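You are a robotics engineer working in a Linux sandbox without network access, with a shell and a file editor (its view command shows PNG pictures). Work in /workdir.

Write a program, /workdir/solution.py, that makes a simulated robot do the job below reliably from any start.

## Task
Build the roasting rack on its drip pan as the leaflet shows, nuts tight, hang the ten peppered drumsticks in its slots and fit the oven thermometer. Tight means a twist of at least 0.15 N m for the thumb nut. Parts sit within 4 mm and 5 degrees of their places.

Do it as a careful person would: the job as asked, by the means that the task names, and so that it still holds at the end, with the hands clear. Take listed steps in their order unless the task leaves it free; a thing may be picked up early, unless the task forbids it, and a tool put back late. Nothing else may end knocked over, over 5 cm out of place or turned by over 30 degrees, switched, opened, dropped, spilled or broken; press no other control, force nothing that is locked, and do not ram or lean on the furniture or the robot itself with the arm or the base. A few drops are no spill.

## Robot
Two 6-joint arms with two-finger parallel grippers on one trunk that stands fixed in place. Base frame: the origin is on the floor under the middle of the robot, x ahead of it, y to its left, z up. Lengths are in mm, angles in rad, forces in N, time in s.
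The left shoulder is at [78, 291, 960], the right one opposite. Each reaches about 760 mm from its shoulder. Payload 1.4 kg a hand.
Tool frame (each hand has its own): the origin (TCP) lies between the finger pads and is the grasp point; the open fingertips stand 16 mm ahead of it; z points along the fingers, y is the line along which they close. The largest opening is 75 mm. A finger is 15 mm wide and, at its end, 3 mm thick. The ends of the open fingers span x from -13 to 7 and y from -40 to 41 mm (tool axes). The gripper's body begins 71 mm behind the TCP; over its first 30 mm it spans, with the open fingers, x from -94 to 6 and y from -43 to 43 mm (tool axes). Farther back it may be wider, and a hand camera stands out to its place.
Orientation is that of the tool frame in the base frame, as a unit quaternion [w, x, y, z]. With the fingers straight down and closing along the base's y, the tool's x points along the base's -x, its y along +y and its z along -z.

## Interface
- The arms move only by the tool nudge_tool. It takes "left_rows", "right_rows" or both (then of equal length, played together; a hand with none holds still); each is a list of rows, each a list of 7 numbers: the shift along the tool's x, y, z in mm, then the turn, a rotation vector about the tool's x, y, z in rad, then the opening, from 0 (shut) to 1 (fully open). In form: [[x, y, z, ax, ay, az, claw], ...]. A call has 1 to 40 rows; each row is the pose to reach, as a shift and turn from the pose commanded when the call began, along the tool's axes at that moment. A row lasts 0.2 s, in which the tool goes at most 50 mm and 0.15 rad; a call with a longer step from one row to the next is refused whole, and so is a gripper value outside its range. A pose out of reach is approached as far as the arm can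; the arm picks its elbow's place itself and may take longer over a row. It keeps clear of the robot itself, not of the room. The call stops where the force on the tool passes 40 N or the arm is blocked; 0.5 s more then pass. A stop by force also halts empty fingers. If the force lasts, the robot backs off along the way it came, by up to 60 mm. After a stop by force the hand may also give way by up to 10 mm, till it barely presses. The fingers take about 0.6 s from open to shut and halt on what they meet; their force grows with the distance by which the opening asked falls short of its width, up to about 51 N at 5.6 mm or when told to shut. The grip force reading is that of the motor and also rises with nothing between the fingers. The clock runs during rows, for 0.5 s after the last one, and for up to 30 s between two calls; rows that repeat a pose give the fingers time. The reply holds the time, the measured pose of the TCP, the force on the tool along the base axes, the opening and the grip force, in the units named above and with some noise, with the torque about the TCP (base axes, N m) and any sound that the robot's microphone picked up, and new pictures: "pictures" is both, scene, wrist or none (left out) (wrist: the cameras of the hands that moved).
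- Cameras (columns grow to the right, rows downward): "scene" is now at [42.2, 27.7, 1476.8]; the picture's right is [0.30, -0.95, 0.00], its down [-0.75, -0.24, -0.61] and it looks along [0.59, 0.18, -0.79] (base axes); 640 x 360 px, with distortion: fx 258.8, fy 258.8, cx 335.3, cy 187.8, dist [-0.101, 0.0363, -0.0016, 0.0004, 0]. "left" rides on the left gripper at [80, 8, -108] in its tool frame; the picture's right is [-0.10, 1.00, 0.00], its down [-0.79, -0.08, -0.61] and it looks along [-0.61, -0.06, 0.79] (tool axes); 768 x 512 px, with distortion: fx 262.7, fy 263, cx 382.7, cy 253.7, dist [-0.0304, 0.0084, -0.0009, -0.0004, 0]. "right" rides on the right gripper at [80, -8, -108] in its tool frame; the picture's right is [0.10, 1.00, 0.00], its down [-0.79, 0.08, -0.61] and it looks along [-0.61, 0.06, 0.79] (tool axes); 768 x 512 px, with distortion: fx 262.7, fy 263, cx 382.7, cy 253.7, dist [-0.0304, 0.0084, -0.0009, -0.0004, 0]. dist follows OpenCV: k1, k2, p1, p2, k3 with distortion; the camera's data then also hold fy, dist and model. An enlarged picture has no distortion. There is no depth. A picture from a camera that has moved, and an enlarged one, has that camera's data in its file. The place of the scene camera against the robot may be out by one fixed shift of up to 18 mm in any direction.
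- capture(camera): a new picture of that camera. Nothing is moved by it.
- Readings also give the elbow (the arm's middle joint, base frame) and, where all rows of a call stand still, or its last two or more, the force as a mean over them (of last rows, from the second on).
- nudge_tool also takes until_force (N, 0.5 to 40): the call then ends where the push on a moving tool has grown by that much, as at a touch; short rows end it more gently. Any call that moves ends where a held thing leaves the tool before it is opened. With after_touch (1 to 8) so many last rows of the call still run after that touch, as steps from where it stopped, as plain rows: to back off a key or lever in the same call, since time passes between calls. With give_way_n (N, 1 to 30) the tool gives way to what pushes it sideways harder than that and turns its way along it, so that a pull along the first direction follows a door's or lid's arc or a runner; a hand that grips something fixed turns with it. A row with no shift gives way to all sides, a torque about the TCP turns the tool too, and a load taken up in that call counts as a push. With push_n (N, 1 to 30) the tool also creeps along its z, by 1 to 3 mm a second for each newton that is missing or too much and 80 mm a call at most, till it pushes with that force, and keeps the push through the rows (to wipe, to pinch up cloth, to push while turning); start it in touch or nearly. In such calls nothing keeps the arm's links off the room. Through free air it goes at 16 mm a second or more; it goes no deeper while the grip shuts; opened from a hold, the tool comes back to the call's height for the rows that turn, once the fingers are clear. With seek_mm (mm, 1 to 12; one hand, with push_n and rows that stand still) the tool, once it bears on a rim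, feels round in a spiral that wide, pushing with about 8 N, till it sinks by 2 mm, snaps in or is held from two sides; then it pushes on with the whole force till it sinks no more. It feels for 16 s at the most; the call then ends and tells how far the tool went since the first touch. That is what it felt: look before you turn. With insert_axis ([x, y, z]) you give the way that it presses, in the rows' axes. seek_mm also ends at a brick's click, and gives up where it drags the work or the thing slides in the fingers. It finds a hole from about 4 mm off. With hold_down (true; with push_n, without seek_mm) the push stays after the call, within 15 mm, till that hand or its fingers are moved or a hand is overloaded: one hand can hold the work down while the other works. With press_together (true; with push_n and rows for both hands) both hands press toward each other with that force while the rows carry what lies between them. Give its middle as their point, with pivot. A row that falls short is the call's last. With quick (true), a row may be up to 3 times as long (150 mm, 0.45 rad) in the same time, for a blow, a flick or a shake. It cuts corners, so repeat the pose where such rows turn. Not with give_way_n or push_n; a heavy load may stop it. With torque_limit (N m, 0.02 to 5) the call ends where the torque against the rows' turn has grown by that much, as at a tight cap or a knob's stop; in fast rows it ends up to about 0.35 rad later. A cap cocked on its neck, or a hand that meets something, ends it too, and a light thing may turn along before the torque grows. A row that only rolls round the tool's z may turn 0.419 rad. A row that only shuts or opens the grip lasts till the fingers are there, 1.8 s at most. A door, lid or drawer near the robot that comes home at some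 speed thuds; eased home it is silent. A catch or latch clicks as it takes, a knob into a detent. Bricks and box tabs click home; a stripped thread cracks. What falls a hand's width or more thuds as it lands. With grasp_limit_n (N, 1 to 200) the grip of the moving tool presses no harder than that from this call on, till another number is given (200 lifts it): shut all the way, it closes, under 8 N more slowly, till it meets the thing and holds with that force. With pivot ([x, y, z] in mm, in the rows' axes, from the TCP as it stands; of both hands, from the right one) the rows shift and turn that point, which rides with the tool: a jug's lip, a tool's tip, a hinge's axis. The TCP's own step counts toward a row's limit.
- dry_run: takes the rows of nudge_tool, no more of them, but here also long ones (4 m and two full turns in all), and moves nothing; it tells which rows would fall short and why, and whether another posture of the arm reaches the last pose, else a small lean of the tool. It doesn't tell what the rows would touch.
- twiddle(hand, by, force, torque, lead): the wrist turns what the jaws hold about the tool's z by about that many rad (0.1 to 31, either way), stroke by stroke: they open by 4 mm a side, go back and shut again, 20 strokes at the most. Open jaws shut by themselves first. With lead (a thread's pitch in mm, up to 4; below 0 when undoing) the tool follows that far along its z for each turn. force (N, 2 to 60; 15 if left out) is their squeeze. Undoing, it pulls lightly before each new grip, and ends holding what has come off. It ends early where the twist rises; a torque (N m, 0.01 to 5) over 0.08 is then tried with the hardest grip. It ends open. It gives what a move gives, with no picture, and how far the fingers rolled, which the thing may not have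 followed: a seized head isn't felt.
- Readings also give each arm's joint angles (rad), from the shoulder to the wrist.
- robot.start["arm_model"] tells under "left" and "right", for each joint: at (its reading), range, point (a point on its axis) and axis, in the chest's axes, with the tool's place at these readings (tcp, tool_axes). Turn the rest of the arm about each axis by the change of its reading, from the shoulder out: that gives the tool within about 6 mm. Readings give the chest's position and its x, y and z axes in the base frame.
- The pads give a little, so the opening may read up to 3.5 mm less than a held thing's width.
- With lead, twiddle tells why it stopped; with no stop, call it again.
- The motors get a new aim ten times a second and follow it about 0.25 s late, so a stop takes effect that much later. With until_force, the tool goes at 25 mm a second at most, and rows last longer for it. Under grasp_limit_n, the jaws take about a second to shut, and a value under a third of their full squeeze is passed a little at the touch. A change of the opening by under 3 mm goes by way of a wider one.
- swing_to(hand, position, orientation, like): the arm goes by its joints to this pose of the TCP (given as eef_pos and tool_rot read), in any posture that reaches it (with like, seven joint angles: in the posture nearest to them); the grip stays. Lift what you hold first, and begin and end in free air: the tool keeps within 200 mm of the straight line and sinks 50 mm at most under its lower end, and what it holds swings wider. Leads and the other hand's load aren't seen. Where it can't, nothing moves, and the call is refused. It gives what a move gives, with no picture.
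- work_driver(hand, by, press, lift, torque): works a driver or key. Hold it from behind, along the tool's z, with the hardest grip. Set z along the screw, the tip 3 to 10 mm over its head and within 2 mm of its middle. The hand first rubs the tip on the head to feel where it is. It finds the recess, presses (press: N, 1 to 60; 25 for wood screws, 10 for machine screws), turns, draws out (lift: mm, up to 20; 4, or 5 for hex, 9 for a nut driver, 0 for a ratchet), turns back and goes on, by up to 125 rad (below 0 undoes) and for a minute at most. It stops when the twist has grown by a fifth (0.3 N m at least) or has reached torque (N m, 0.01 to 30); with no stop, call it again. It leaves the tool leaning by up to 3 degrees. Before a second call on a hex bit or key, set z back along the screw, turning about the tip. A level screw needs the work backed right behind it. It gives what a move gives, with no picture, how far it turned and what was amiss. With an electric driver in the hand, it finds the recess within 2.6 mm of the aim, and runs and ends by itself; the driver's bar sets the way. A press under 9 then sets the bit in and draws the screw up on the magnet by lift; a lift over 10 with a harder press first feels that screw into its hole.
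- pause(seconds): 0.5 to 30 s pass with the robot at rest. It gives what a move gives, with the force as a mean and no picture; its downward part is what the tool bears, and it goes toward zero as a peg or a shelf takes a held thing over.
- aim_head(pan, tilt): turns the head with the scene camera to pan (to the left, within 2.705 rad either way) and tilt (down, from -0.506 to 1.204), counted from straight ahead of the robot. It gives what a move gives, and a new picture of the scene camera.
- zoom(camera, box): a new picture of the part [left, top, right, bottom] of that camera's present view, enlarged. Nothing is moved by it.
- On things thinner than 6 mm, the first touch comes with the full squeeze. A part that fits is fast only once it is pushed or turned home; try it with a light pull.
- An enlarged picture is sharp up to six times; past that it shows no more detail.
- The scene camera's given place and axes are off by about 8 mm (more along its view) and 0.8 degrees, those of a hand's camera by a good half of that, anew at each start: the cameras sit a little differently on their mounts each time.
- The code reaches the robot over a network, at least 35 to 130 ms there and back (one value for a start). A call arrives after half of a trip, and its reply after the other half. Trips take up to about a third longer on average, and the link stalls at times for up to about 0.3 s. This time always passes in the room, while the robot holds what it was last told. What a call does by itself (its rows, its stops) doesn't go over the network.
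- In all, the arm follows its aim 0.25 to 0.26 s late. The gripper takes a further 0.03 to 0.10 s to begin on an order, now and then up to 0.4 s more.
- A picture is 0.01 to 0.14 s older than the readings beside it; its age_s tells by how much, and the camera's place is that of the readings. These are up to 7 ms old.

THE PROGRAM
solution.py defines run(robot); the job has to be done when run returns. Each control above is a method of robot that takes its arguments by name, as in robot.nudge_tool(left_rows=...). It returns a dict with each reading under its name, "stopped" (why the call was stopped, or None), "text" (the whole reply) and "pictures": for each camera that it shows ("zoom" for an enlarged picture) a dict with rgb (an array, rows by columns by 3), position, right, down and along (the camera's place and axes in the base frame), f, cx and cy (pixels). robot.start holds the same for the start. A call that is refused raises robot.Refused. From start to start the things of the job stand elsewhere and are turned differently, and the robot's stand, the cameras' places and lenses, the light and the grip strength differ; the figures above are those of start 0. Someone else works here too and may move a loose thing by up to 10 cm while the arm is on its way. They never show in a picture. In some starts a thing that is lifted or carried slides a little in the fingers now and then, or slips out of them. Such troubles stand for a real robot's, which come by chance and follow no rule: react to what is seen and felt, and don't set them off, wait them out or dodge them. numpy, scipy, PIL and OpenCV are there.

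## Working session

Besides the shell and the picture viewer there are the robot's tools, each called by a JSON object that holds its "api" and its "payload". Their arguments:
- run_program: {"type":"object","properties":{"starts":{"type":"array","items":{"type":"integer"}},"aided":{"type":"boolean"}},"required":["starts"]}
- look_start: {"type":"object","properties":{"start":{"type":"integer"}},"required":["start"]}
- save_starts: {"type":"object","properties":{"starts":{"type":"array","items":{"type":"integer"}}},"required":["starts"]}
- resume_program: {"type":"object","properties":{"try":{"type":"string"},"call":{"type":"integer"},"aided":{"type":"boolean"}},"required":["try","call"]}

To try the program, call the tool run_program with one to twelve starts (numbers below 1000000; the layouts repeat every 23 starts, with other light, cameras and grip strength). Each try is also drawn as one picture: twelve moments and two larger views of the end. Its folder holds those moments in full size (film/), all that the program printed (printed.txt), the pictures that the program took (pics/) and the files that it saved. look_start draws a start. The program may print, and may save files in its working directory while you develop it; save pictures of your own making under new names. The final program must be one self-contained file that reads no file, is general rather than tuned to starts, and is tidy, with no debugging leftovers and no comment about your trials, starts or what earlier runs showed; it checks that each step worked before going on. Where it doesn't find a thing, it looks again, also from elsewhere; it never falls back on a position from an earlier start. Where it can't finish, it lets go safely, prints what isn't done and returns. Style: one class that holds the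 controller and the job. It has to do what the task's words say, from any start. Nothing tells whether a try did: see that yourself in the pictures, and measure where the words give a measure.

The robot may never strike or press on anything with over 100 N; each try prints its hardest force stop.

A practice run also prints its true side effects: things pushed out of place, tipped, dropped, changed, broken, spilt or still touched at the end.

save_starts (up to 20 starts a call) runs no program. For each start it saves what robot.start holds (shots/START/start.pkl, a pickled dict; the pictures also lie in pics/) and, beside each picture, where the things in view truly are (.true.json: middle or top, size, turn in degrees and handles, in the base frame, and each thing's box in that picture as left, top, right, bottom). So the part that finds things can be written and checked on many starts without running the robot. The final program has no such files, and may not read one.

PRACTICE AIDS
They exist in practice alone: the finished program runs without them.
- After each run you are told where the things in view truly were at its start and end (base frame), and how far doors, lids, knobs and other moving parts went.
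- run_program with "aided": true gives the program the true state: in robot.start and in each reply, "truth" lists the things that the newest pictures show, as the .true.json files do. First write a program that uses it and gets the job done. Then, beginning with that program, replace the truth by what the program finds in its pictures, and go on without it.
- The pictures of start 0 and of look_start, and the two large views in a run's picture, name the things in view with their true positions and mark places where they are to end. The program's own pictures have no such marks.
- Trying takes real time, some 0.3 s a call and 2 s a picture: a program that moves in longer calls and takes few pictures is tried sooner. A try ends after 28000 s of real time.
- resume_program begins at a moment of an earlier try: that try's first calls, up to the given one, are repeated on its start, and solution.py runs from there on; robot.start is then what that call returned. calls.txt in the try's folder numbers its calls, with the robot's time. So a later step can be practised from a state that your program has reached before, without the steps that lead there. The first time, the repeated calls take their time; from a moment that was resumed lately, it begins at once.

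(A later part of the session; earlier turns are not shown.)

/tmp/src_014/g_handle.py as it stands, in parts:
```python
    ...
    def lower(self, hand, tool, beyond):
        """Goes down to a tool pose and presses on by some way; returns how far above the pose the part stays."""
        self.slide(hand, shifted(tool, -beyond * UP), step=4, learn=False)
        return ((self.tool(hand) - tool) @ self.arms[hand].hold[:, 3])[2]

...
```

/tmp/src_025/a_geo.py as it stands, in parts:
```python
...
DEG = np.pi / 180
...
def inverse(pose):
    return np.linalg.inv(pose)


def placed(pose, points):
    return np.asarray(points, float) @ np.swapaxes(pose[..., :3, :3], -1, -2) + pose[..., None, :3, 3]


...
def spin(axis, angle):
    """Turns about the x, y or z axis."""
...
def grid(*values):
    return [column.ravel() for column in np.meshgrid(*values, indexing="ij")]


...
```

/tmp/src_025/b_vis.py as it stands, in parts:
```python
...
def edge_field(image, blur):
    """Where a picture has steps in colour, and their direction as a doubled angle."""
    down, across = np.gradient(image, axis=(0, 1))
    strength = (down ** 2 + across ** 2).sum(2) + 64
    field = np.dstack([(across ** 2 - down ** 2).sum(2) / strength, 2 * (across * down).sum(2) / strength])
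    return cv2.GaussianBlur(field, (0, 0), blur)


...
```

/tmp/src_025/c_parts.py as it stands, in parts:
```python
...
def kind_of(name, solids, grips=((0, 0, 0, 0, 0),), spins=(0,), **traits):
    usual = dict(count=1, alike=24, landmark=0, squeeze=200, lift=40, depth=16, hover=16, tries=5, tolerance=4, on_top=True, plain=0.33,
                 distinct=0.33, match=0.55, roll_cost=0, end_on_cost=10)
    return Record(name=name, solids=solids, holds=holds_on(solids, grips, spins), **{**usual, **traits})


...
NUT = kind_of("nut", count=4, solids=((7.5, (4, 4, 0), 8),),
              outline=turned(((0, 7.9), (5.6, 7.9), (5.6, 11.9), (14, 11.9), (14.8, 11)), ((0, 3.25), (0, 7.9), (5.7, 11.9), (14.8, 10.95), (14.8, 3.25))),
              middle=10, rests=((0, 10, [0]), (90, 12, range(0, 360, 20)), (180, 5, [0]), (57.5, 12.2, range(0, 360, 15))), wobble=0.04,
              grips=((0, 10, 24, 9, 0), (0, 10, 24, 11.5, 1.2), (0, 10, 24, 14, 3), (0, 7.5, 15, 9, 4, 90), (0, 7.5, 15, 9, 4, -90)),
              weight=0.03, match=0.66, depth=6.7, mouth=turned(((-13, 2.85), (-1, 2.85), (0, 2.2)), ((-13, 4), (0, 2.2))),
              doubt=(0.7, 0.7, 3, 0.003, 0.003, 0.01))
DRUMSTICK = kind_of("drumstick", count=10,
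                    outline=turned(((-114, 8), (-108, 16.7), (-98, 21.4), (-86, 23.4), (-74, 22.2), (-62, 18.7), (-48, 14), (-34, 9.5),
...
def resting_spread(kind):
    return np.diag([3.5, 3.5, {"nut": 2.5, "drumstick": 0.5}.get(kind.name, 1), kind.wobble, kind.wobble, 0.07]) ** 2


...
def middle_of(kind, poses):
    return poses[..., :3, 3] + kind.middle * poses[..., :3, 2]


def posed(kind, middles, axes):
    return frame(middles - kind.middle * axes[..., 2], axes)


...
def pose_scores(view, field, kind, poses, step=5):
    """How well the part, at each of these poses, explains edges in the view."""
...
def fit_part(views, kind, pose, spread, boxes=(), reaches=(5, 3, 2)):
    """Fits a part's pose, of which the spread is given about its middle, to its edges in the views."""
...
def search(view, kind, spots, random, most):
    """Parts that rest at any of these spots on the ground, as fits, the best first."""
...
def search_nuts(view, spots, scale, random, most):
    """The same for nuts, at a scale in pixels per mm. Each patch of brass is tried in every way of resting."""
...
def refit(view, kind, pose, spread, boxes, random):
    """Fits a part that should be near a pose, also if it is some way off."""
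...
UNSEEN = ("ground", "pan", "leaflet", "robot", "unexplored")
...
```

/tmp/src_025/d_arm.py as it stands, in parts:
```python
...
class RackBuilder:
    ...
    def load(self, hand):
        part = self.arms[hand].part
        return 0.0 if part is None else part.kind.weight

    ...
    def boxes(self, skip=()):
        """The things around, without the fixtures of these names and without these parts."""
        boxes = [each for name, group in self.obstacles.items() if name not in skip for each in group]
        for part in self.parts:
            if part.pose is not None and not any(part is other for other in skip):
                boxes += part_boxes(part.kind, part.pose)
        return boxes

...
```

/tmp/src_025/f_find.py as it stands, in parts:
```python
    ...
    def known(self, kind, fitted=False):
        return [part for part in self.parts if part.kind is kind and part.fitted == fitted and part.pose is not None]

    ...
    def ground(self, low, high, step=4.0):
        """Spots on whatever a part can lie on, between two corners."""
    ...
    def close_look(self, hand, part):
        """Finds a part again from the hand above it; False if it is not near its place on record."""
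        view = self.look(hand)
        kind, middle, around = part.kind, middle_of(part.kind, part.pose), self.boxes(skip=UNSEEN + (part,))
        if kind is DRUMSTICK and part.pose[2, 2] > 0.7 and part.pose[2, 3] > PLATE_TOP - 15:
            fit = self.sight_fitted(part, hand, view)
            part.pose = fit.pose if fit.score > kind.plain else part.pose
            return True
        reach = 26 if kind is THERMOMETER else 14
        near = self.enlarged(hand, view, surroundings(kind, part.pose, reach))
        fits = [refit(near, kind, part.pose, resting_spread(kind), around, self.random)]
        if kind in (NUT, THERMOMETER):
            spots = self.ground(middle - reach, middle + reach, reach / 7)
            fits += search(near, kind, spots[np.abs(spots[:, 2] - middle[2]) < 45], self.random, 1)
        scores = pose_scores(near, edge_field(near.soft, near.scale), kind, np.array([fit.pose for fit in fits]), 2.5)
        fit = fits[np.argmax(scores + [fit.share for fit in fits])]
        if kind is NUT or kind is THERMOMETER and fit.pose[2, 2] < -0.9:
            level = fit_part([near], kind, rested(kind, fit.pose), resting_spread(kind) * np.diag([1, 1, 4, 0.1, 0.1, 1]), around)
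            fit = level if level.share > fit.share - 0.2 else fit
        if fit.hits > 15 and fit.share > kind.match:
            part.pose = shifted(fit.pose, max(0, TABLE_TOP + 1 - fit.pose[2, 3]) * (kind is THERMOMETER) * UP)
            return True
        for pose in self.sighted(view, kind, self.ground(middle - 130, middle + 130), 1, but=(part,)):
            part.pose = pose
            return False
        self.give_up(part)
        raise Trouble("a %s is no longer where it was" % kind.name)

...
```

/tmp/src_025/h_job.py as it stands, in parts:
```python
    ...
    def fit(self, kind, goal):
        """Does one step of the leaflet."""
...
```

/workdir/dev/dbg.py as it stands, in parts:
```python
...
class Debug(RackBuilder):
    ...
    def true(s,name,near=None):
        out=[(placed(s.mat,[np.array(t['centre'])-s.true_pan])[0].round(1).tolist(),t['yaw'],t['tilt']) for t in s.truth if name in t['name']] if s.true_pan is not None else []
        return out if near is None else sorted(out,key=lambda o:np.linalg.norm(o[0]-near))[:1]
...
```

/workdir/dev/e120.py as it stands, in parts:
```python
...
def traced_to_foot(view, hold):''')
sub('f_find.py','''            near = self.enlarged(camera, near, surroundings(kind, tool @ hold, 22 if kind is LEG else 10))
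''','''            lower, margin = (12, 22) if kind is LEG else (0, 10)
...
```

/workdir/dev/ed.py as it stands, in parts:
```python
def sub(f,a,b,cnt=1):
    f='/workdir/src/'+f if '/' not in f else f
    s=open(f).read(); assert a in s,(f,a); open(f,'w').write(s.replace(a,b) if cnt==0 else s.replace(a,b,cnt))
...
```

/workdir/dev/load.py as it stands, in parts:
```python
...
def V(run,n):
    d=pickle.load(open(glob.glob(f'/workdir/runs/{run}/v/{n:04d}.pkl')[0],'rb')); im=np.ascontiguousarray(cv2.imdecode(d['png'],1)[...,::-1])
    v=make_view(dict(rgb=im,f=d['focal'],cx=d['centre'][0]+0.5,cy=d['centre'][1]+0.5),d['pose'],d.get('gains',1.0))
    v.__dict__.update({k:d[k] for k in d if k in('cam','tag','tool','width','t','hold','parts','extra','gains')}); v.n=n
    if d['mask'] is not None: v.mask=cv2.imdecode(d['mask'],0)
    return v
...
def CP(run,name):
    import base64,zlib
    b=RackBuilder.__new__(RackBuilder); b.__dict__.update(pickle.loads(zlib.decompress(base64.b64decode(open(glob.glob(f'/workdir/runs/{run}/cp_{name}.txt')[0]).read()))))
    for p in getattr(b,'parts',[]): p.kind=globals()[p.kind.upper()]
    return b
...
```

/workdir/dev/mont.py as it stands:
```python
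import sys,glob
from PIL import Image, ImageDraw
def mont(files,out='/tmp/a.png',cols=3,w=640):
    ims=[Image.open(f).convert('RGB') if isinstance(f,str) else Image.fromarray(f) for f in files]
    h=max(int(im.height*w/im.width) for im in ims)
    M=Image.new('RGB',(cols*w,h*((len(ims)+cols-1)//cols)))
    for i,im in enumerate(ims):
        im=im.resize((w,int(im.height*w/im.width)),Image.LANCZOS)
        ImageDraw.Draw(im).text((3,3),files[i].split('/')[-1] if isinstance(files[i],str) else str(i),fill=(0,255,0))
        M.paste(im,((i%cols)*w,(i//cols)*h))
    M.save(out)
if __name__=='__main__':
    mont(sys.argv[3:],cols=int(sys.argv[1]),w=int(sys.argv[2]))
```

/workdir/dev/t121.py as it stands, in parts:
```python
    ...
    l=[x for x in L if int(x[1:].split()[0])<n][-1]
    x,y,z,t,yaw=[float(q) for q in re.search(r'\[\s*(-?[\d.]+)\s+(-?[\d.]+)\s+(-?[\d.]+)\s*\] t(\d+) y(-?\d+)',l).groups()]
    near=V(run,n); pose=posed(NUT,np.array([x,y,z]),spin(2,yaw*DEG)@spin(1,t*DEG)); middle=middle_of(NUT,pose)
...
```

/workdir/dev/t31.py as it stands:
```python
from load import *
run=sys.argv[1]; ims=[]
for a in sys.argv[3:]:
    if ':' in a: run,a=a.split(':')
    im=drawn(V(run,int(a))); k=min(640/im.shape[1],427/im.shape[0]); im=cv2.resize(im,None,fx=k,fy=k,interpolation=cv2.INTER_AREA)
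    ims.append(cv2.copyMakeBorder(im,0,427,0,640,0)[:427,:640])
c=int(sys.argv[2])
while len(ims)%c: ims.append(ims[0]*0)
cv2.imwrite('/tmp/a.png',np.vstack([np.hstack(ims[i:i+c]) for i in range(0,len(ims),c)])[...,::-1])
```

```bash
cd /workdir/dev; export OMP_NUM_THREADS=1; time python t121.py; grep -n -i "nut\|trouble\|recov" ../runs/025_start240/log.txt | sed -n '/#8[0-9][0-9] /,$p' | cut -c1-220 | tail -70
```

```text
[('plate', array([  0.,   0., 907.]), np.float64(1.0)), ('post', array([ 117., -367.,  818.]), np.float64(1.0)), ('nut', array([143.,  45., 917.]), np.float64(1.0)), ('nut', array([-143.,  -45.,  917.]), np.float64(1.0)), ('nut', array([143., -45., 917.]), np.float64(1.0)), ('thermometer', array([-79.,  73., 929.]), np.float64(-0.12)), ('nut', array([-143.,   45.,  917.]), np.float64(1.0))]
829 0 [ 180. -409.  754.] t55 h16 sh0.26 sc0.04 | [ 185. -412.  752.] t92 h25 sh0.46 sc0.13 | [ 185. -412.  753.] t87 h23 sh0.38 sc0.12
829 1 [ 178. -409.  754.] t61 h11 sh0.23 sc0.04 | [ 186. -411.  751.] t95 h17 sh0.35 sc0.12 | [ 180. -416.  754.] t91 h27 sh0.52 sc0.11
853 0 [ 184. -409.  751.] t1 h19 sh0.36 sc0.08 | [ 182. -412.  754.] t86 h28 sh0.47 sc0.16
853 1 [ 182. -409.  753.] t2 h17 sh0.38 sc0.08 | [ 181. -412.  755.] t84 h25 sh0.44 sc0.16
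877 0 [ 192. -412.  744.] t12 h28 sh0.47 sc0.19 | [ 182. -408.  755.] t89 h25 sh0.51 sc0.22 | [ 186. -404.  753.] t90 h28 sh0.53 sc0.20
877 1 [ 193. -412.  744.] t13 h25 sh0.54 sc0.20 | [ 179. -407.  757.] t89 h21 sh0.46 sc0.24 | [ 187. -404.  752.] t90 h25 sh0.49 sc0.19
939 0 [ 182. -408.  752.] t92 h21 sh0.39 sc0.16 | [ 178. -410.  753.] t55 h32 sh0.51 sc0.21
939 1 [ 179. -409.  753.] t90 h21 sh0.45 sc0.15 | [ 178. -410.  753.] t54 h30 sh0.61 sc0.22
963 0 [ 186. -406.  750.] t3 h23 sh0.38 sc0.09 | [ 182. -408.  753.] t88 h24 sh0.39 sc0.17 | [ 185. -406.  752.] t91 h21 sh0.37 sc0.12
963 1 [ 188. -405.  748.] t3 h23 sh0.41 sc0.09 | [ 179. -409.  755.] t91 h19 sh0.35 sc0.17 | [ 187. -406.  750.] t94 h19 sh0.36 sc0.16
1010 0 [ 192. -416.  746.] t10 h21 sh0.44 sc0.08 | [ 184. -412.  752.] t90 h27 sh0.52 sc0.16
1010 1 [ 184. -404.  750.] t7 h11 sh0.48 sc0.01 | [ 181. -412.  752.] t94 h9 sh0.35 sc0.05
1015 0 [ 183. -412.  752.] t53 h22 sh0.42 sc0.13 | [ 176. -410.  755.] t56 h36 sh0.59 sc0.17
1015 1 [ 173. -408.  759.] t59 h13 sh0.26 sc0.11 | [ 176. -410.  755.] t56 h37 sh0.69 sc0.17
1018 0 [ 178. -411.  754.] t54 h18 sh0.31 sc0.07 | [ 189. -406.  754.] t91 h24 sh0.43 sc0.10
1018 1 [ 179. -410.  754.] t54 h15 sh0.34 sc0.07 | [ 188. -407.  754.] t92 h20 sh0.36 sc0.10
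real	0m21.378s
user	0m19.876s
sys	0m1.439s
```

```bash
cd /workdir/dev; awk '{n=substr($1,2)+0; if (n>=780) print}' ../runs/025_start240/log.txt | cut -c1-200 | head -120; python t31.py 025_start240 4 829 853 877 939 963 1010 1015 1018
```

```text
[782 1589s]   test 0.07 z 0.44 drift [-2.4 -0.1] T7 l1 a1 w21 | T7 l0 a0 w21 | T16 l0 a0 w21
[782 1589s]   run 907.4>907.4 0 
[788 1602s]   test -0.02 z 0.24 drift [-1.1 -0.2] T10 l1 a0 w23 | T20 l1 a1 w23 | T7 l1 a3 w22
[788 1602s]   run 907.2>907.2 0 
[794 1616s]   test 0.22 z 0.05 drift [ 1.4 -0.8] T28 l2 a3 w23 | T34 l3 a4 w21 | T31 l2 a6 w23
[794 1616s]   run 907.1>907.1 0 
[796 1621s]   settle 2 [-0.5 -1.2 -2. ]
[799 1626s]   test 0.24 z -0.01 drift [0.9 0.3] T31 l2 a3 w23
[803 1635s]   test 0.34 z -0.06 drift [2.3 1.8] T41 l3 a5 w22
[808 1642s]   fitted nut scene 0.51 [-144.6   45.5  908.1] off [-1.6  0.5  1.1] [-0. -0. -0.] TRUE []
[808 1642s] STEP nut [-143.  -45.  907.]
[822 1644s] stock nut 
[822 1644s] stock thermometer [ 293.2 -449.8  747.1] t180 y65
[823 1651s]   aim_hand [ 145. -387.  750.] right
[824 1651s]   look right 144 0.67 [ 0.8 -0.2  1. ] [ 0.2 -0.2 -0.1]
[824 1651s]   hand found nut [ 181.5 -408.4  752.7] t60 y23
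[824 1651s] PICK right nut [ 181.5 -408.4  752.7] t60 y23 at 10.0 d9 h30 l50 r13 -> [ -90. -380.  762.] t90 h-90 l20 r0
[828 1666s]   look right 60 0.58 [-0.8 -5.4  0.5] [ 0.8 -0.9  0. ]
[829 1666s] RECOVER <run_path>.Trouble: a nut is no longer where it was ['insist', 'fit_with_checkpoints', 'fit', 'fit', 'push_in', 'bring', 'reach_for', 'reach_for', 'close_look', 'close_look']
[832 1675s] STEP nut [-143.  -45.  907.]
[846 1676s] stock nut 
[846 1676s] stock thermometer [ 293.2 -449.8  747.1] t180 y65
[847 1683s]   aim_hand [ 181. -408.  753.] right
[848 1683s]   look right 130 0.70 [-0.  -0.2  0.3] [-0. -0.  0.]
[848 1683s]   hand found nut [ 185.9 -408.4  749.7] t3 y22
[848 1683s] PICK right nut [ 185.9 -408.4  749.7] t3 y22 at 10.0 d9 h-19 l37 r-1 -> [-143.  -45.  913.] t0 h45 l40 r0
[852 1688s]   look right UNMATCHED
[853 1688s] RECOVER <run_path>.Trouble: a nut is no longer where it was ['insist', 'fit_with_checkpoints', 'fit', 'fit', 'push_in', 'bring', 'reach_for', 'reach_for', 'close_look', 'close_look']
[856 1696s] STEP nut [-143.  -45.  907.]
[870 1697s] stock nut 
[870 1697s] stock thermometer [ 293.2 -449.8  747.1] t180 y65
[871 1704s]   aim_hand [ 181. -408.  753.] right
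[872 1704s]   look right 130 0.71 [0.5 0.5 0.6] [ 0.2 -0.1 -0.1]
[872 1704s]   hand found nut [ 185.9 -407.   749.9] t2 y9
[872 1704s] PICK right nut [ 185.9 -407.   749.9] t2 y9 at 10.0 d9 h-18 l37 r-1 -> [-143.  -45.  913.] t0 h45 l40 r0
[876 1709s]   look right UNMATCHED
[877 1709s] RECOVER <run_path>.Trouble: a nut is no longer where it was ['insist', 'fit_with_checkpoints', 'fit', 'fit', 'push_in', 'bring', 'reach_for', 'reach_for', 'close_look', 'close_look']
[880 1717s] STEP nut [-143.  -45.  907.]
[894 1719s] stock nut 
[894 1719s] stock thermometer [ 293.2 -449.8  747.1] t180 y65
[895 1725s]   aim_hand [ 181. -408.  753.] right
[896 1725s]   look right 134 0.71 [ 0.1 -0.   0.4] [ 0.1 -0.1 -0.1]
[896 1725s]   hand found nut [ 185.2 -407.   750.8] t3 y36
[896 1725s] PICK right thermometer [ 293.2 -449.8  747.1] t180 y65 at 8.0 d11 h3 l70 r0 -> [-120. -433.  772.] t90 h-90 l-19 r0
[900 1753s]   look right UNMATCHED
[901 1753s]   close True [ 290.1 -451.2  746. ] t179 y-41
[905 1765s]   settle 3 [-0.9  0.2 -0.8]
[907 1769s]   picked right [ 281.  -450.1  889.2] F [14.3 -5.1 -2.5] w 3.3
[911 1775s]   look right UNMATCHED
[915 1782s] RECOVER <run_path>.Trouble: no nut is within reach ['insist', 'fit_with_checkpoints', 'fit', 'fit', 'push_in', 'bring', 'next_move', 'clearing_move']
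[918 1787s] STEP nut [-143.  -45.  907.]
[932 1788s] stock nut 
[932 1788s] stock thermometer [-120.  -360.   771.8] t90 y90
[933 1795s]   aim_hand [ 186. -408.  750.] right
[934 1795s]   look right 120 0.68 [0.4 0.3 0.4] [ 0.2 -0.1 -0.1]
[934 1795s]   hand found nut [ 181.4 -408.3  751.8] t92 y180
[934 1795s] PICK right nut [ 181.4 -408.3  751.8] t92 y180 at 10.0 d11 h0 l31 r0 -> [-143.  -45.  913.] t0 h-90 l-59 r0
[938 1808s]   look right UNMATCHED
[939 1808s] RECOVER <run_path>.Trouble: a nut is no longer where it was ['insist', 'fit_with_checkpoints', 'fit', 'fit', 'push_in', 'bring', 'reach_for', 'reach_for', 'close_look', 'close_look']
[942 1816s] STEP nut [-143.  -45.  907.]
[956 1817s] stock nut 
[956 1817s] stock thermometer [-120.  -360.   771.8] t90 y90
[957 1825s]   aim_hand [ 186. -407.  750.] right
[958 1825s]   look right 162 0.75 [ 0.2 -0.1  0.5] [ 0.3 -0.1 -0.2]
[958 1825s]   hand found nut [ 187.1 -405.9  750.8] t2 y-25
[958 1825s] PICK right nut [ 187.1 -405.9  750.8] t2 y-25 at 10.0 d9 h16 l38 r1 -> [-143.  -45.  913.] t0 h45 l40 r0
[962 1830s]   look right UNMATCHED
[963 1830s]   close False [ 183.1 -408.4  750.9] t5 y31
[963 1830s] RECOVER <run_path>.Trouble: no nut is within reach ['insist', 'fit_with_checkpoints', 'fit', 'fit', 'push_in', 'bring', 'next_move', 'clearing_move']
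[966 1839s] STEP nut [-143.  -45.  907.]
[980 1841s] stock nut 
[980 1841s] stock thermometer [-120.  -360.   771.8] t90 y90
[981 1848s]   aim_hand [ 185. -407.  751.] right
[982 1848s]   look right 147 0.68 [ 0.2 -0.2  0.5] [ 0.1 -0.1 -0.1]
[983 1854s]   aim_hand [ 185. -407.  751.] right
[986 1856s]   look right UNMATCHED
[986 1856s]   hand found nut [ 178.7 -408.4  753. ] t55 y-34
[986 1856s] RECOVER <run_path>.Trouble: no nut is within reach ['insist', 'fit_with_checkpoints', 'fit', 'fit', 'push_in', 'bring', 'next_move', 'clearing_move']
[989 1863s] STEP nut [-143.  -45.  907.]
[1003 1864s] stock nut 
[1003 1864s] stock thermometer [-120.  -360.   771.8] t90 y90
[1004 1872s]   aim_hand [ 181. -408.  752.] right
[1005 1872s]   look right 154 0.70 [ 0.2 -0.2  0.4] [ 0.1 -0.1 -0. ]
[1005 1872s]   hand found nut [ 187.4 -405.8  750.4] t4 y-16
[1005 1872s] PICK right nut [ 187.4 -405.8  750.4] t4 y-16 at 10.0 d9 h-21 l36 r0 -> [-143.  -45.  913.] t0 h45 l40 r0
[1009 1878s]   look right UNMATCHED
[1010 1878s]   close False [ 173.4 -407.6  758.6] t60 y162
[1010 1878s] PICK right nut [ 173.4 -407.6  758.6] t60 y162 at 10.0 d14 h-26 l28 r12 -> [ -30. -520.  740.] t0 h-135 l-30 r0
[1014 1895s]   look right UNMATCHED
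[1015 1895s]   close False [ 180.3 -411.   752.4] t56 y8
[1015 1895s] PICK right nut [ 180.3 -411.   752.4] t56 y8 at 10.0 d9 h16 l45 r12 -> [ -25. -511.  752.] t90 h-120 l10 r0
[1017 1911s]   look right 41 0.67 [0.5 0.9 0.6] [ 0.3 -0.  -0.1]
[1018 1911s] RECOVER <run_path>.Trouble: a nut is no longer where it was ['insist', 'fit_with_checkpoints', 'fit', 'fit', 'push_in', 'bring', 'reach_for', 'reach_for', 'close_look', 'close_look']
[1022 1922s] FINAL [([-141.0, 202.0, 766.0], 94.0, 93), ([-66.0, 202.0, 766.0], 87.0, 93), ([-2.0, 202.0, 766.0], 92.0, 93), ([72.0, 202.0, 766.0], 86.0, 93), ([135.0, 202.0, 766.0], 93.0, 93), ([-140
[1022 1922s] END real 4074 cpu 230
```

View /tmp/a.png

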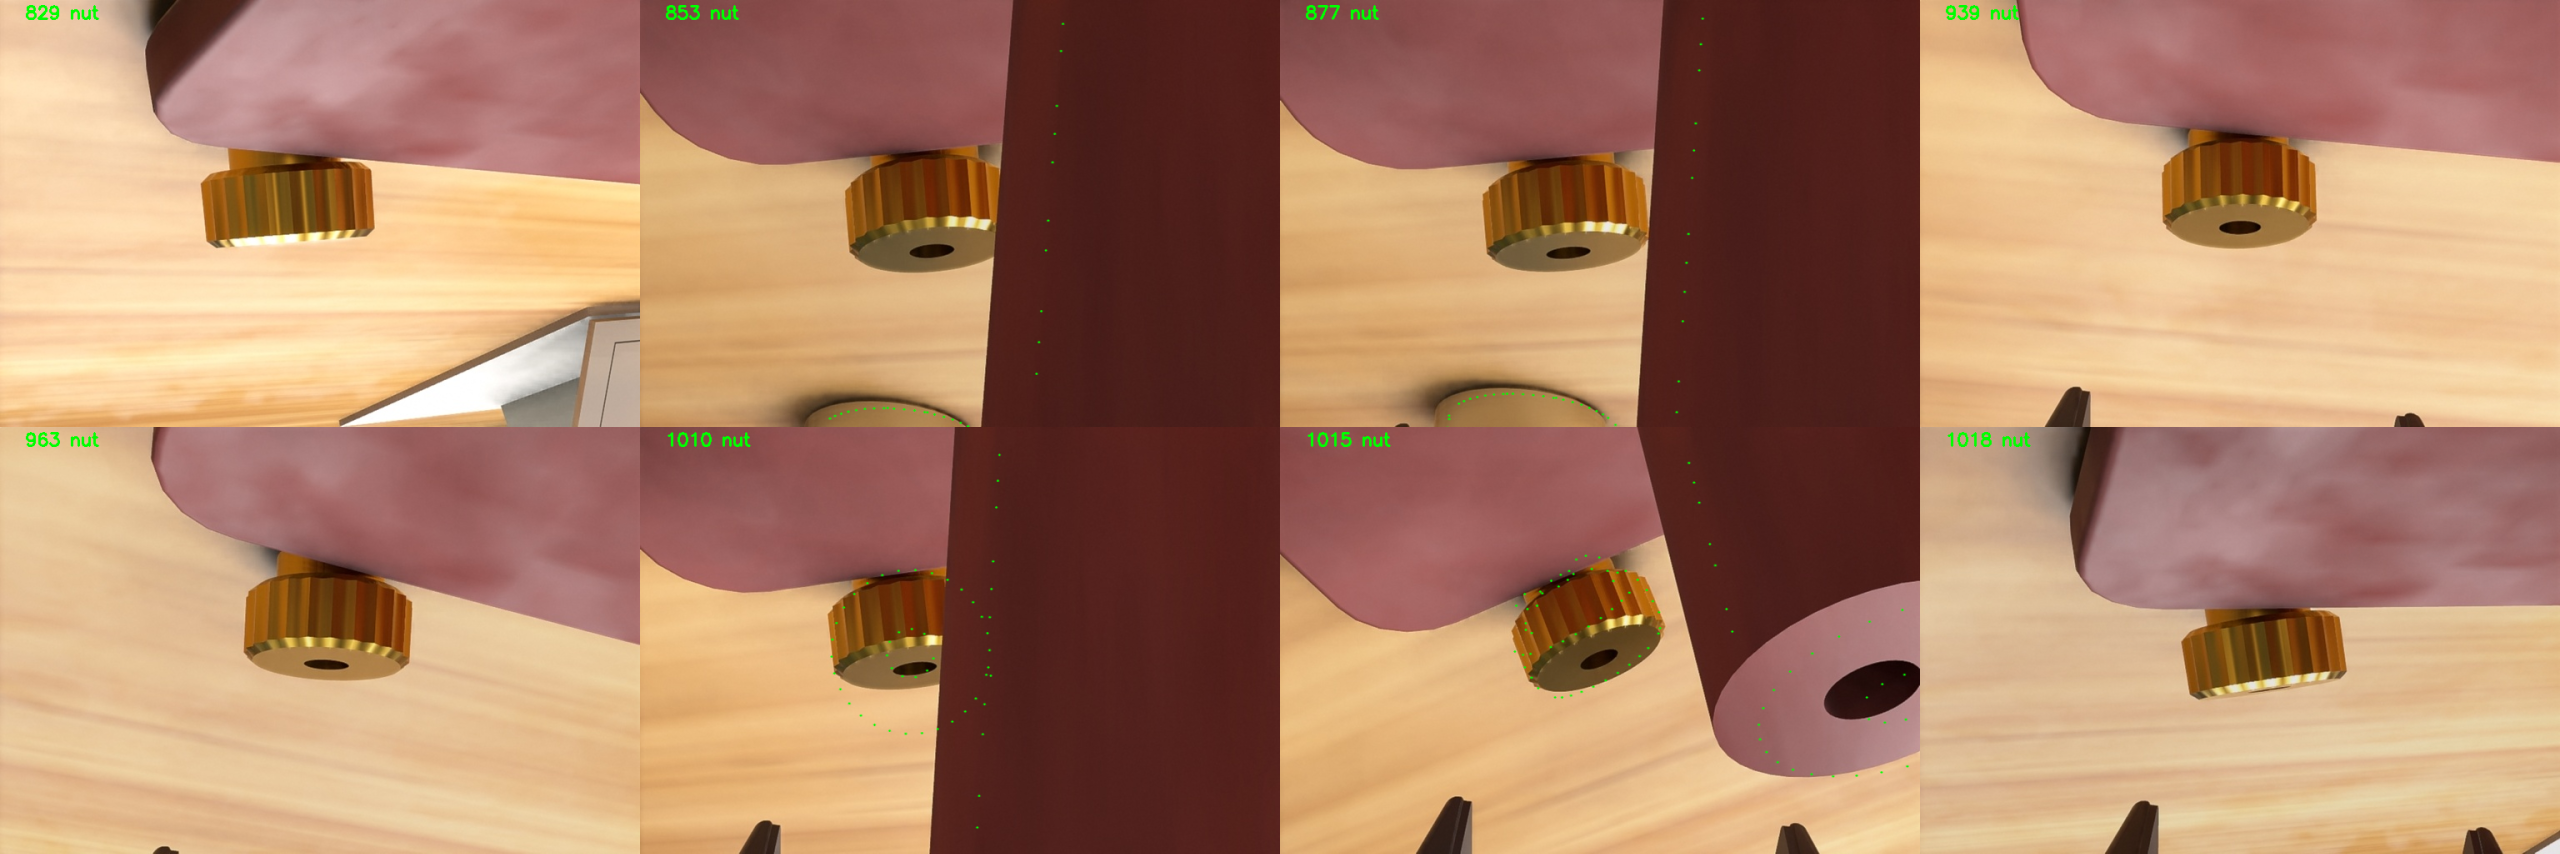

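```bash
cd /workdir/dev; grep FINAL ../runs/025_start240/log.txt | cut -c500-1400; python - <<'E'
import json
for s in (10,33):
  try:
    for t in json.load(open(f'/workdir/shots/{s}/pics/000_scene.true.json'))['things']:
        if 'nut' in t['name'].lower() or 'mat' in t['name'].lower() or 'board' in t['name'].lower() or 'pan' in t['name'].lower(): print(s,{k:v for k,v in t.items() if k!='box'})
  except Exception as e: print(e)
E
grep -n "def search" -A45 ../src/c_parts.py; grep -n "def posed" -A5 ../src/c_parts.py;  grep -n "def fit_part" -A22 ../src/c_parts.py
```

```text
44.0, 837.0], -94.0, 0), ([-144.0, 46.0, 837.0], -4.0, 0)] [([0.0, 0.0, 919.0], -90.0, 0)]
[Errno 2] No such file or directory: '/workdir/shots/33/pics/000_scene.true.json'
300:def search(view, kind, spots, random, most):
301-    """Parts that rest at any of these spots on the ground, as fits, the best first."""
302-    if not len(spots):
303-        return []
304-    scale = view.focal / np.median(np.linalg.norm(spots - view.pose[:3, 3], axis=1))
305-    if kind is NUT:
306-        return search_nuts(view, spots, scale, random, most + 2)
307-    field, shown = edge_field(view.soft, max(1, 0.9 * scale)), view.mask == 0
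308-    tinted = cv2.GaussianBlur((kind.tint(view.soft + 4) & shown).astype(np.float32), (0, 0), kind.reach * scale / 2)
309-    busy = cv2.GaussianBlur(np.linalg.norm(field, axis=2) * shown, (0, 0), kind.busy * scale)
310-    likely = ((tinted > kind.tinted) & (busy > 0.03 + 0.5 / kind.busy) | (len(spots) < 600)).astype(np.uint8)
311-    poses = []
312-    for tilt, height, headings in kind.rests:
313-        pixels = project(view, spots + height * UP)
314-        middles = spots[(sample(likely, pixels) > 0) & in_view(view, pixels)] + height * UP
315-        poses += [posed(kind, middles, spin(2, heading * DEG) @ spin(1, tilt * DEG)) for heading in headings]
316-    poses = np.concatenate(poses)
317-    if not len(poses):
318-        return []
319-    poses = apart(kind, poses, pose_scores(view, edge_field(view.soft, 2 * scale), kind, poses, 9), 14, 6 * most + 24)
320-    for size in (1, 0.5):
321-        tried = moved_about_middle(kind, poses[:, None], size * random.normal(size=(len(poses), 40, 6)) * [2, 2, 0, 0, 0, 0.05])
322-        scores = pose_scores(view, field, kind, tried.reshape(-1, 4, 4)).reshape(-1, 40)
323-        poses = tried[np.arange(len(poses)), scores.argmax(1)]
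324-    fits = [fit_part([view], kind, pose, resting_spread(kind), (), (3, 2, 2)) for pose in apart(kind, poses, scores.max(1), 10, 2 * most + 6)]
325-    for fit in fits:
326-        fit.score = pose_scores(view, field, kind, fit.pose[None], 2.5)[0]
327-    return sorted(fits, key=lambda fit: -fit.score - 0.4 * fit.share)
328-
329-
330:def search_nuts(view, spots, scale, random, most):
331-    """The same for nuts, at a scale in pixels per mm. Each patch of brass is tried in every way of resting."""
332-    brass = cv2.GaussianBlur(np.clip(np.log((view.soft[..., 1] + 3) / (view.soft[..., 2] + 3)), 0.3, 1.3), (0, 0), 0.5 * scale)
333-    rough, fine = edge_field(np.float32(40 * scale) * brass[..., None], scale), edge_field(view.soft * np.float32(max(1, scale / 3)), max(1, scale / 2))
334-    pixels = project(view, spots + 9 * UP)
335-    patches = sample(cv2.GaussianBlur(brass, (0, 0), 5 * scale) - cv2.GaussianBlur(brass, (0, 0), 14 * scale), pixels) * in_view(view, pixels)
336-    fits = []
337-    while len(fits) < most and patches.max() > 0.06:
338-        away = np.linalg.norm(pixels - pixels[patches.argmax()], axis=1) / scale
339-        near = spots[np.argsort(away)[:min(200, (away < 11).sum())]]
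340-        poses = np.array([posed(NUT, near + height * UP, spin(2, heading * DEG) @ spin(1, tilt * DEG))
341-                          for tilt, height, headings in NUT.rests for heading in headings])
342-        for field, size in ((rough, 0.8), (fine, 0.4), (fine, 0)):
343-            scores = pose_scores(view, field, NUT, poses.reshape(-1, 4, 4), 2.5).reshape(poses.shape[:2])
344-            poses = poses[np.arange(len(poses)), scores.argmax(1)]
345-            poses = moved_about_middle(NUT, poses[:, None], size * random.normal(size=(len(poses), 60, 6)) * [2, 2, 0, 0, 0, 0.12])
346-        tried = [fit_part([view], NUT, pose, resting_spread(NUT)) for pose in poses[np.argsort(-scores.max(1))[:14], 0]]
347-        for fit in tried:
348-            fit.score = pose_scores(view, fine, NUT, fit.pose[None], 2.5)[0] + patches.max() - 0.2
349-        fits.append(max(tried, key=lambda fit: fit.score + fit.share))
350-        patches[away < 17] = 0
351-    return sorted(fits, key=lambda fit: -fit.score)
352-
353-
354-def refit(view, kind, pose, spread, boxes, random):
355-    """Fits a part that should be near a pose, also if it is some way off."""
356-    fit = fit_part([view], kind, pose, spread, boxes)
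357-    for stages in (((2, 3), (0.8, 2), (0.4, 1.2)), ((5, 5), (2, 3), (0.8, 2), (0.4, 1.2))):
358-        if fit.share < 0.85:
359-            changes = np.zeros((1, 6))
360-            for size, blur in stages:
361-                changes = changes[random.integers(len(changes), size=800)] + size * random.multivariate_normal(np.zeros(6), spread, 800)
362-                scores = pose_scores(view, edge_field(view.soft, blur * view.scale), kind, moved_about_middle(kind, pose, changes))
363-                changes = changes[np.argsort(-scores)[:20]]
364-            second = fit_part([view], kind, moved_about_middle(kind, pose, changes[0]), 2 * spread, boxes, (4, 3, 2))
365-            oddness = np.sqrt(changes[0] @ np.linalg.solve(spread, changes[0]))
366-            fit = second if second.share > fit.share + 0.04 + 0.018 * oddness else fit
367-    return fit
368-
369-
370-def fit_in_place(view, kind, pose, boxes, random):
371-    """Fits a part that should be in its place on the rack; the fit also has a score of how plainly it shows."""
372-    eye, doubt = view.pose[:3, 3], np.array(kind.doubt)
373-
374-    def shown(at):
375-        edges = part_edges(kind, at, eye, 2)
253:def posed(kind, middles, axes):
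254-    return frame(middles - kind.middle * axes[..., 2], axes)
255-
256-
257-def moved_about_middle(kind, pose, change):
258-    return posed(kind, middle_of(kind, pose) + change[..., :3], turn(change[..., 3:]) @ pose[..., :3, :3])
279:def fit_part(views, kind, pose, spread, boxes=(), reaches=(5, 3, 2)):
280-    """Fits a part's pose, of which the spread is given about its middle, to its edges in the views."""
281-    outlines = {}
282-    for view in views:
283-        edges = kind.outline(placed(inverse(pose), [view.pose[:3, 3]])[0], 2.5)
284-        outlines[id(view)] = edges[in_sight(view.pose[:3, 3], placed(pose, edges[:, :3]), boxes)]
285-    fit = fit_edges(views, lambda change, view: edges_at(moved_about_middle(kind, pose, change), outlines[id(view)]), spread, reaches)
286-    fit.pose = moved_about_middle(kind, pose, fit.values)
287-    return fit
288-
289-
290-def apart(kind, poses, scores, gap, most):
291-    """The best poses, no two of which are alike."""
292-    ends = np.hstack([middle_of(kind, poses), 30 * poses[:, :3, 2]])
293-    chosen, scores = [], scores.copy()
294-    while len(chosen) < most and scores.max(initial=-1) > 0:
295-        chosen.append(np.argmax(scores))
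296-        scores[np.linalg.norm(ends - ends[chosen[-1]], axis=1) < gap] = -1
297-    return poses[chosen]
298-
299-
300-def search(view, kind, spots, random, most):
301-    """Parts that rest at any of these spots on the ground, as fits, the best first."""
```

```bash
cd /workdir/dev; grep FINAL ../runs/025_start240/log.txt | cut -c330-700; grep FINAL ../runs/025_start240/printed.txt | cut -c330-900; ls ../runs/025_start240 | head -20; grep -rl -i "thumb\|nut" ../runs/025_start240/*.txt ../runs/025_start240/*.json 2>/dev/null; ls ../shots; cat > t122.py <<'E'
from load import *
run='025_start240'
b=CP(run,'plate')
print(b.mat.round(2)); print(placed(inverse(b.mat),[[186,-408,750]]))
for n in (829,939,963,1018):
    near=V(run,n); best=[]
    around=b.boxes(skip=UNSEEN+tuple(b.known(NUT)))
    rnd=np.random.default_rng(0)
    field=edge_field(near.soft,0.8*near.scale)
    for tilt in (0,8,15,22,30):
        res=[]
        for head in range(0,360,45) if tilt else [0]:
            x,y,z=grid(np.arange(176,196,1.5),np.arange(-416,-400,1.5),np.arange(748,757,1.5))
            P=posed(NUT,np.c_[x,y,z],spin(2,head*DEG)@spin(1,tilt*DEG)); s=pose_scores(near,field,NUT,P,2.5)
            res.append((s.max(),head,P[s.argmax()]))
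        s,head,p=max(res,key=lambda r:r[0]); f=fit_part([near],NUT,p,resting_spread(NUT),around)
        print(n,tilt,head,'%.2f'%s,middle_of(NUT,f.pose).round(1),f.pose[:3,2].round(2),'sh %.2f'%f.share)
E
OMP_NUM_THREADS=1 timeout 100 python t122.py
```

```text
-87.0, 93), ([134.0, -202.0, 766.0], -94.0, 93)] [([-115.0, -392.0, 772.0], 0.0, 90)] [] [([142.0, 46.0, 837.0], -93.0, 0), ([-143.0, -44.0, 837.0], -90.0, 0), ([142.0, -44.0, 837.0], -94.0, 0), ([-144.0, 46.0, 837.0], -4.0, 0)] [([0.0, 0.0, 919.0], -90.0, 0)]
calls.txt
cp_plate.txt
film
film.png
log.txt
pics
printed.txt
solution.py
v
../runs/025_start240/log.txt
../runs/025_start240/printed.txt
0
1
10
11
12
13
14
15
16
17
18
19
2
3
4
5
6
7
8
9
[[1. 0. 0. 0.]
 [0. 1. 0. 0.]
 [0. 0. 1. 0.]
 [0. 0. 0. 1.]]
[[ 186. -408.  750.]]
829 0 0 0.12 [ 178.5 -418.6  752.5] [ 0.02 -0.06  1.  ] sh 0.38
829 8 0 0.15 [ 179.4 -417.6  749.6] [0.24 0.04 0.97] sh 0.42
829 15 0 0.23 [ 181.1 -416.3  748.3] [0.27 0.09 0.96] sh 0.67
829 22 0 0.14 [ 175.5 -403.2  748.9] [ 0.4  -0.01  0.92] sh 0.35
829 30 0 0.11 [ 185.1 -401.9  750.8] [ 0.41 -0.01  0.91] sh 0.34
939 0 0 0.16 [ 178.5 -409.4  755.4] [0.   0.05 1.  ] sh 0.29
939 8 0 0.17 [ 182.8 -409.   749.7] [0.2  0.11 0.97] sh 0.55
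939 15 0 0.23 [ 180.4 -409.4  751.8] [0.28 0.09 0.96] sh 0.80
939 22 0 0.18 [ 188.7 -410.2  747.4] [0.39 0.02 0.92] sh 0.48
939 30 0 0.17 [ 179.9 -409.4  754.8] [0.5  0.03 0.87] sh 0.31
963 0 0 0.14 [ 178.2 -409.9  754. ] [0.07 0.02 1.  ] sh 0.46
963 8 45 0.16 [ 178.6 -409.5  752.2] [0.2  0.12 0.97] sh 0.53
963 15 0 0.17 [ 180.5 -408.8  751. ] [0.24 0.08 0.97] sh 0.52
963 22 0 0.15 [ 189.6 -411.1  747. ] [ 0.36 -0.02  0.93] sh 0.37
963 30 45 0.14 [ 180.7 -408.9  753.8] [0.41 0.29 0.87] sh 0.45
1018 0 0 0.15 [ 177.1 -410.4  755. ] [0.09 0.03 1.  ] sh 0.44
1018 8 45 0.17 [ 178.7 -409.7  752.7] [0.23 0.11 0.97] sh 0.52
1018 15 0 0.22 [ 178.8 -402.2  751. ] [0.33 0.08 0.94] sh 0.56
1018 22 0 0.19 [ 176.4 -410.5  752.1] [ 0.35 -0.01  0.94] sh 0.42
1018 30 0 0.15 [ 177.8 -409.9  750.6] [0.42 0.   0.91] sh 0.50
```

```bash
cd /workdir/dev; cat > e200.py <<'E'
from ed import *
sub('c_parts.py','''        return search_nuts(view, spots, scale, random, most + 2)''','''        return search_nuts(view, spots, scale, random, most + 2, NUT.rests)''')
sub('c_parts.py','''def search_nuts(view, spots, scale, random, most):
    """The same for nuts, at a scale in pixels per mm. Each patch of brass is tried in every way of resting."""''','''def search_nuts(view, spots, scale, random, most, rests):
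    """The same for nuts, at a scale in pixels per mm. Each patch of brass is tried in each of these ways of resting."""''')
sub('c_parts.py','''for tilt, height, headings in NUT.rests for heading in headings])''','''for tilt, height, headings in rests for heading in headings])''')
sub('c_parts.py','''DRUMSTICK = kind_of("drumstick", count=10,''','''# The ways in which a nut rests when it leans on something.
LEANING = [(tilt, 12, range(0, 360, 20)) for tilt in (12, 20, 32, 45, 72, 110, 130, 150, 165)]
DRUMSTICK = kind_of("drumstick", count=10,''')
sub('f_find.py','''            spots = self.ground(middle - reach, middle + reach, reach / 7)
            fits += search(near, kind, spots[np.abs(spots[:, 2] - middle[2]) < 45], self.random, 1)
''','''            spots = self.ground(middle - reach, middle + reach, reach / 7)
            spots = spots[np.abs(spots[:, 2] - middle[2]) < 45]
            fits += search(near, kind, spots, self.random, 1)
            if kind is NUT and len(spots) and max(fit.share for fit in fits) < kind.match + 0.05:
                fits += search_nuts(near, spots, near.scale, self.random, 1, LEANING)
''')
E
python e200.py; grep -n "scale" ../src/b_vis.py ../src/e_look.py | head -20; cat > t123.py <<'E'
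from load import *
import re
run='025_start240'
b=CP(run,'plate')
L=[l for l in open('../runs/'+run+'/log.txt') if 'PICK' in l and ' nut ' in l]
for n in [int(a) for a in sys.argv[1:]]:
    l=[x for x in L if int(x[1:].split()[0])<n][-1]
    x,y,z,t,yaw=[float(q) for q in re.search(r'\[\s*(-?[\d.]+)\s+(-?[\d.]+)\s+(-?[\d.]+)\s*\] t(\d+) y(-?\d+)',l).groups()]
    near=V(run,n); pose=posed(NUT,np.array([x,y,z]),spin(2,yaw*DEG)@spin(1,t*DEG)); middle=middle_of(NUT,pose)
    around=b.boxes(skip=UNSEEN+tuple(b.known(NUT))); rnd=np.random.default_rng(0)
    fits=[refit(near,NUT,pose,resting_spread(NUT),around,rnd)]
    spots=b.ground(middle-14,middle+14,2); t0=time.time()
    fits+=search(near,NUT,spots,rnd,1)
    fits+=search_nuts(near,spots,near.focal/np.linalg.norm(middle-near.pose[:3,3]),rnd,1,LEANING)
    scores=pose_scores(near,edge_field(near.soft,near.scale),NUT,np.array([f.pose for f in fits]),2.5)
    f=fits[np.argmax(scores+[f.share for f in fits])]
    g=refit(near,NUT,f.pose,resting_spread(NUT),around,rnd)
    print(n,'%.1f %.1f %.1fs'%(near.scale,near.focal/np.linalg.norm(middle-near.pose[:3,3]),time.time()-t0),' | '.join('%s %s h%d sh%.2f sc%.2f'%(middle_of(NUT,f.pose).round(),f.pose[:3,2].round(2),f.hits,f.share,s) for f,s in zip([fits[-1],f,g],[scores[-1],0,0])))
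E
export OMP_NUM_THREADS=1; (python t123.py 829 853 877 939 & python t123.py 963 1010 1015 1018; wait); nproc
```

```text
../src/b_vis.py:70:                  pose=pose, scale=max(1, focal / 263) ** 0.7, mask=np.zeros(image.shape[:2], np.uint8))
../src/b_vis.py:107:    reach = np.ceil(reach * view.scale)
../src/b_vis.py:132:            return np.concatenate([((project(view, shape(at, view)[:, :3]) - pixels) * normals).sum(1)[found] / view.scale
963 3.0 7.5 2.6s [ 178. -410.  753.] [0.29 0.09 0.95] h48 sh0.83 sc0.30 | [ 178. -410.  753.] [0.29 0.09 0.95] h48 sh0.83 sc0.00 | [ 177. -410.  753.] [0.29 0.09 0.95] h47 sh0.81 sc0.00
1010 3.1 7.4 2.1s [ 169. -407.  754.] [-0.6 -0.  -0.8] h40 sh0.67 sc0.16 | [ 169. -407.  754.] [-0.6 -0.  -0.8] h40 sh0.67 sc0.00 | [ 169. -406.  754.] [-0.6 -0.  -0.8] h28 sh0.85 sc0.00
1015 3.1 7.3 2.2s [ 180. -411.  753.] [0.29 0.1  0.95] h51 sh0.84 sc0.29 | [ 180. -411.  753.] [0.29 0.1  0.95] h51 sh0.84 sc0.00 | [ 179. -411.  753.] [0.29 0.09 0.95] h50 sh0.83 sc0.00
1018 3.1 7.6 2.4s [ 177. -410.  753.] [-0.4  -0.14 -0.9 ] h34 sh0.63 sc0.28 | [ 177. -410.  753.] [-0.4  -0.14 -0.9 ] h34 sh0.63 sc0.00 | [ 178. -410.  752.] [-0.36 -0.13 -0.92] h33 sh0.61 sc0.00
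829 3.1 7.7 3.0s [ 178. -419.  750.] [-0.26 -0.08 -0.96] h24 sh0.57 sc0.24 | [ 178. -419.  750.] [-0.26 -0.08 -0.96] h24 sh0.57 sc0.00 | [ 178. -418.  750.] [-0.26 -0.08 -0.96] h24 sh0.57 sc0.00
853 3.0 7.4 2.1s [ 179. -411.  752.] [0.29 0.1  0.95] h46 sh0.72 sc0.23 | [ 179. -411.  752.] [0.29 0.1  0.95] h46 sh0.72 sc0.00 | [ 179. -410.  752.] [0.29 0.09 0.95] h43 sh0.67 sc0.00
877 3.1 7.5 2.6s [ 179. -410.  752.] [0.29 0.1  0.95] h45 sh0.74 sc0.27 | [ 179. -410.  752.] [0.29 0.1  0.95] h45 sh0.74 sc0.00 | [ 178. -409.  753.] [0.29 0.1  0.95] h47 sh0.75 sc0.00
939 3.1 7.2 2.2s [ 179. -409.  753.] [0.29 0.09 0.95] h54 sh0.84 sc0.31 | [ 179. -409.  753.] [0.29 0.09 0.95] h54 sh0.84 sc0.00 | [ 179. -409.  753.] [0.29 0.09 0.95] h52 sh0.84 sc0.00
1
```

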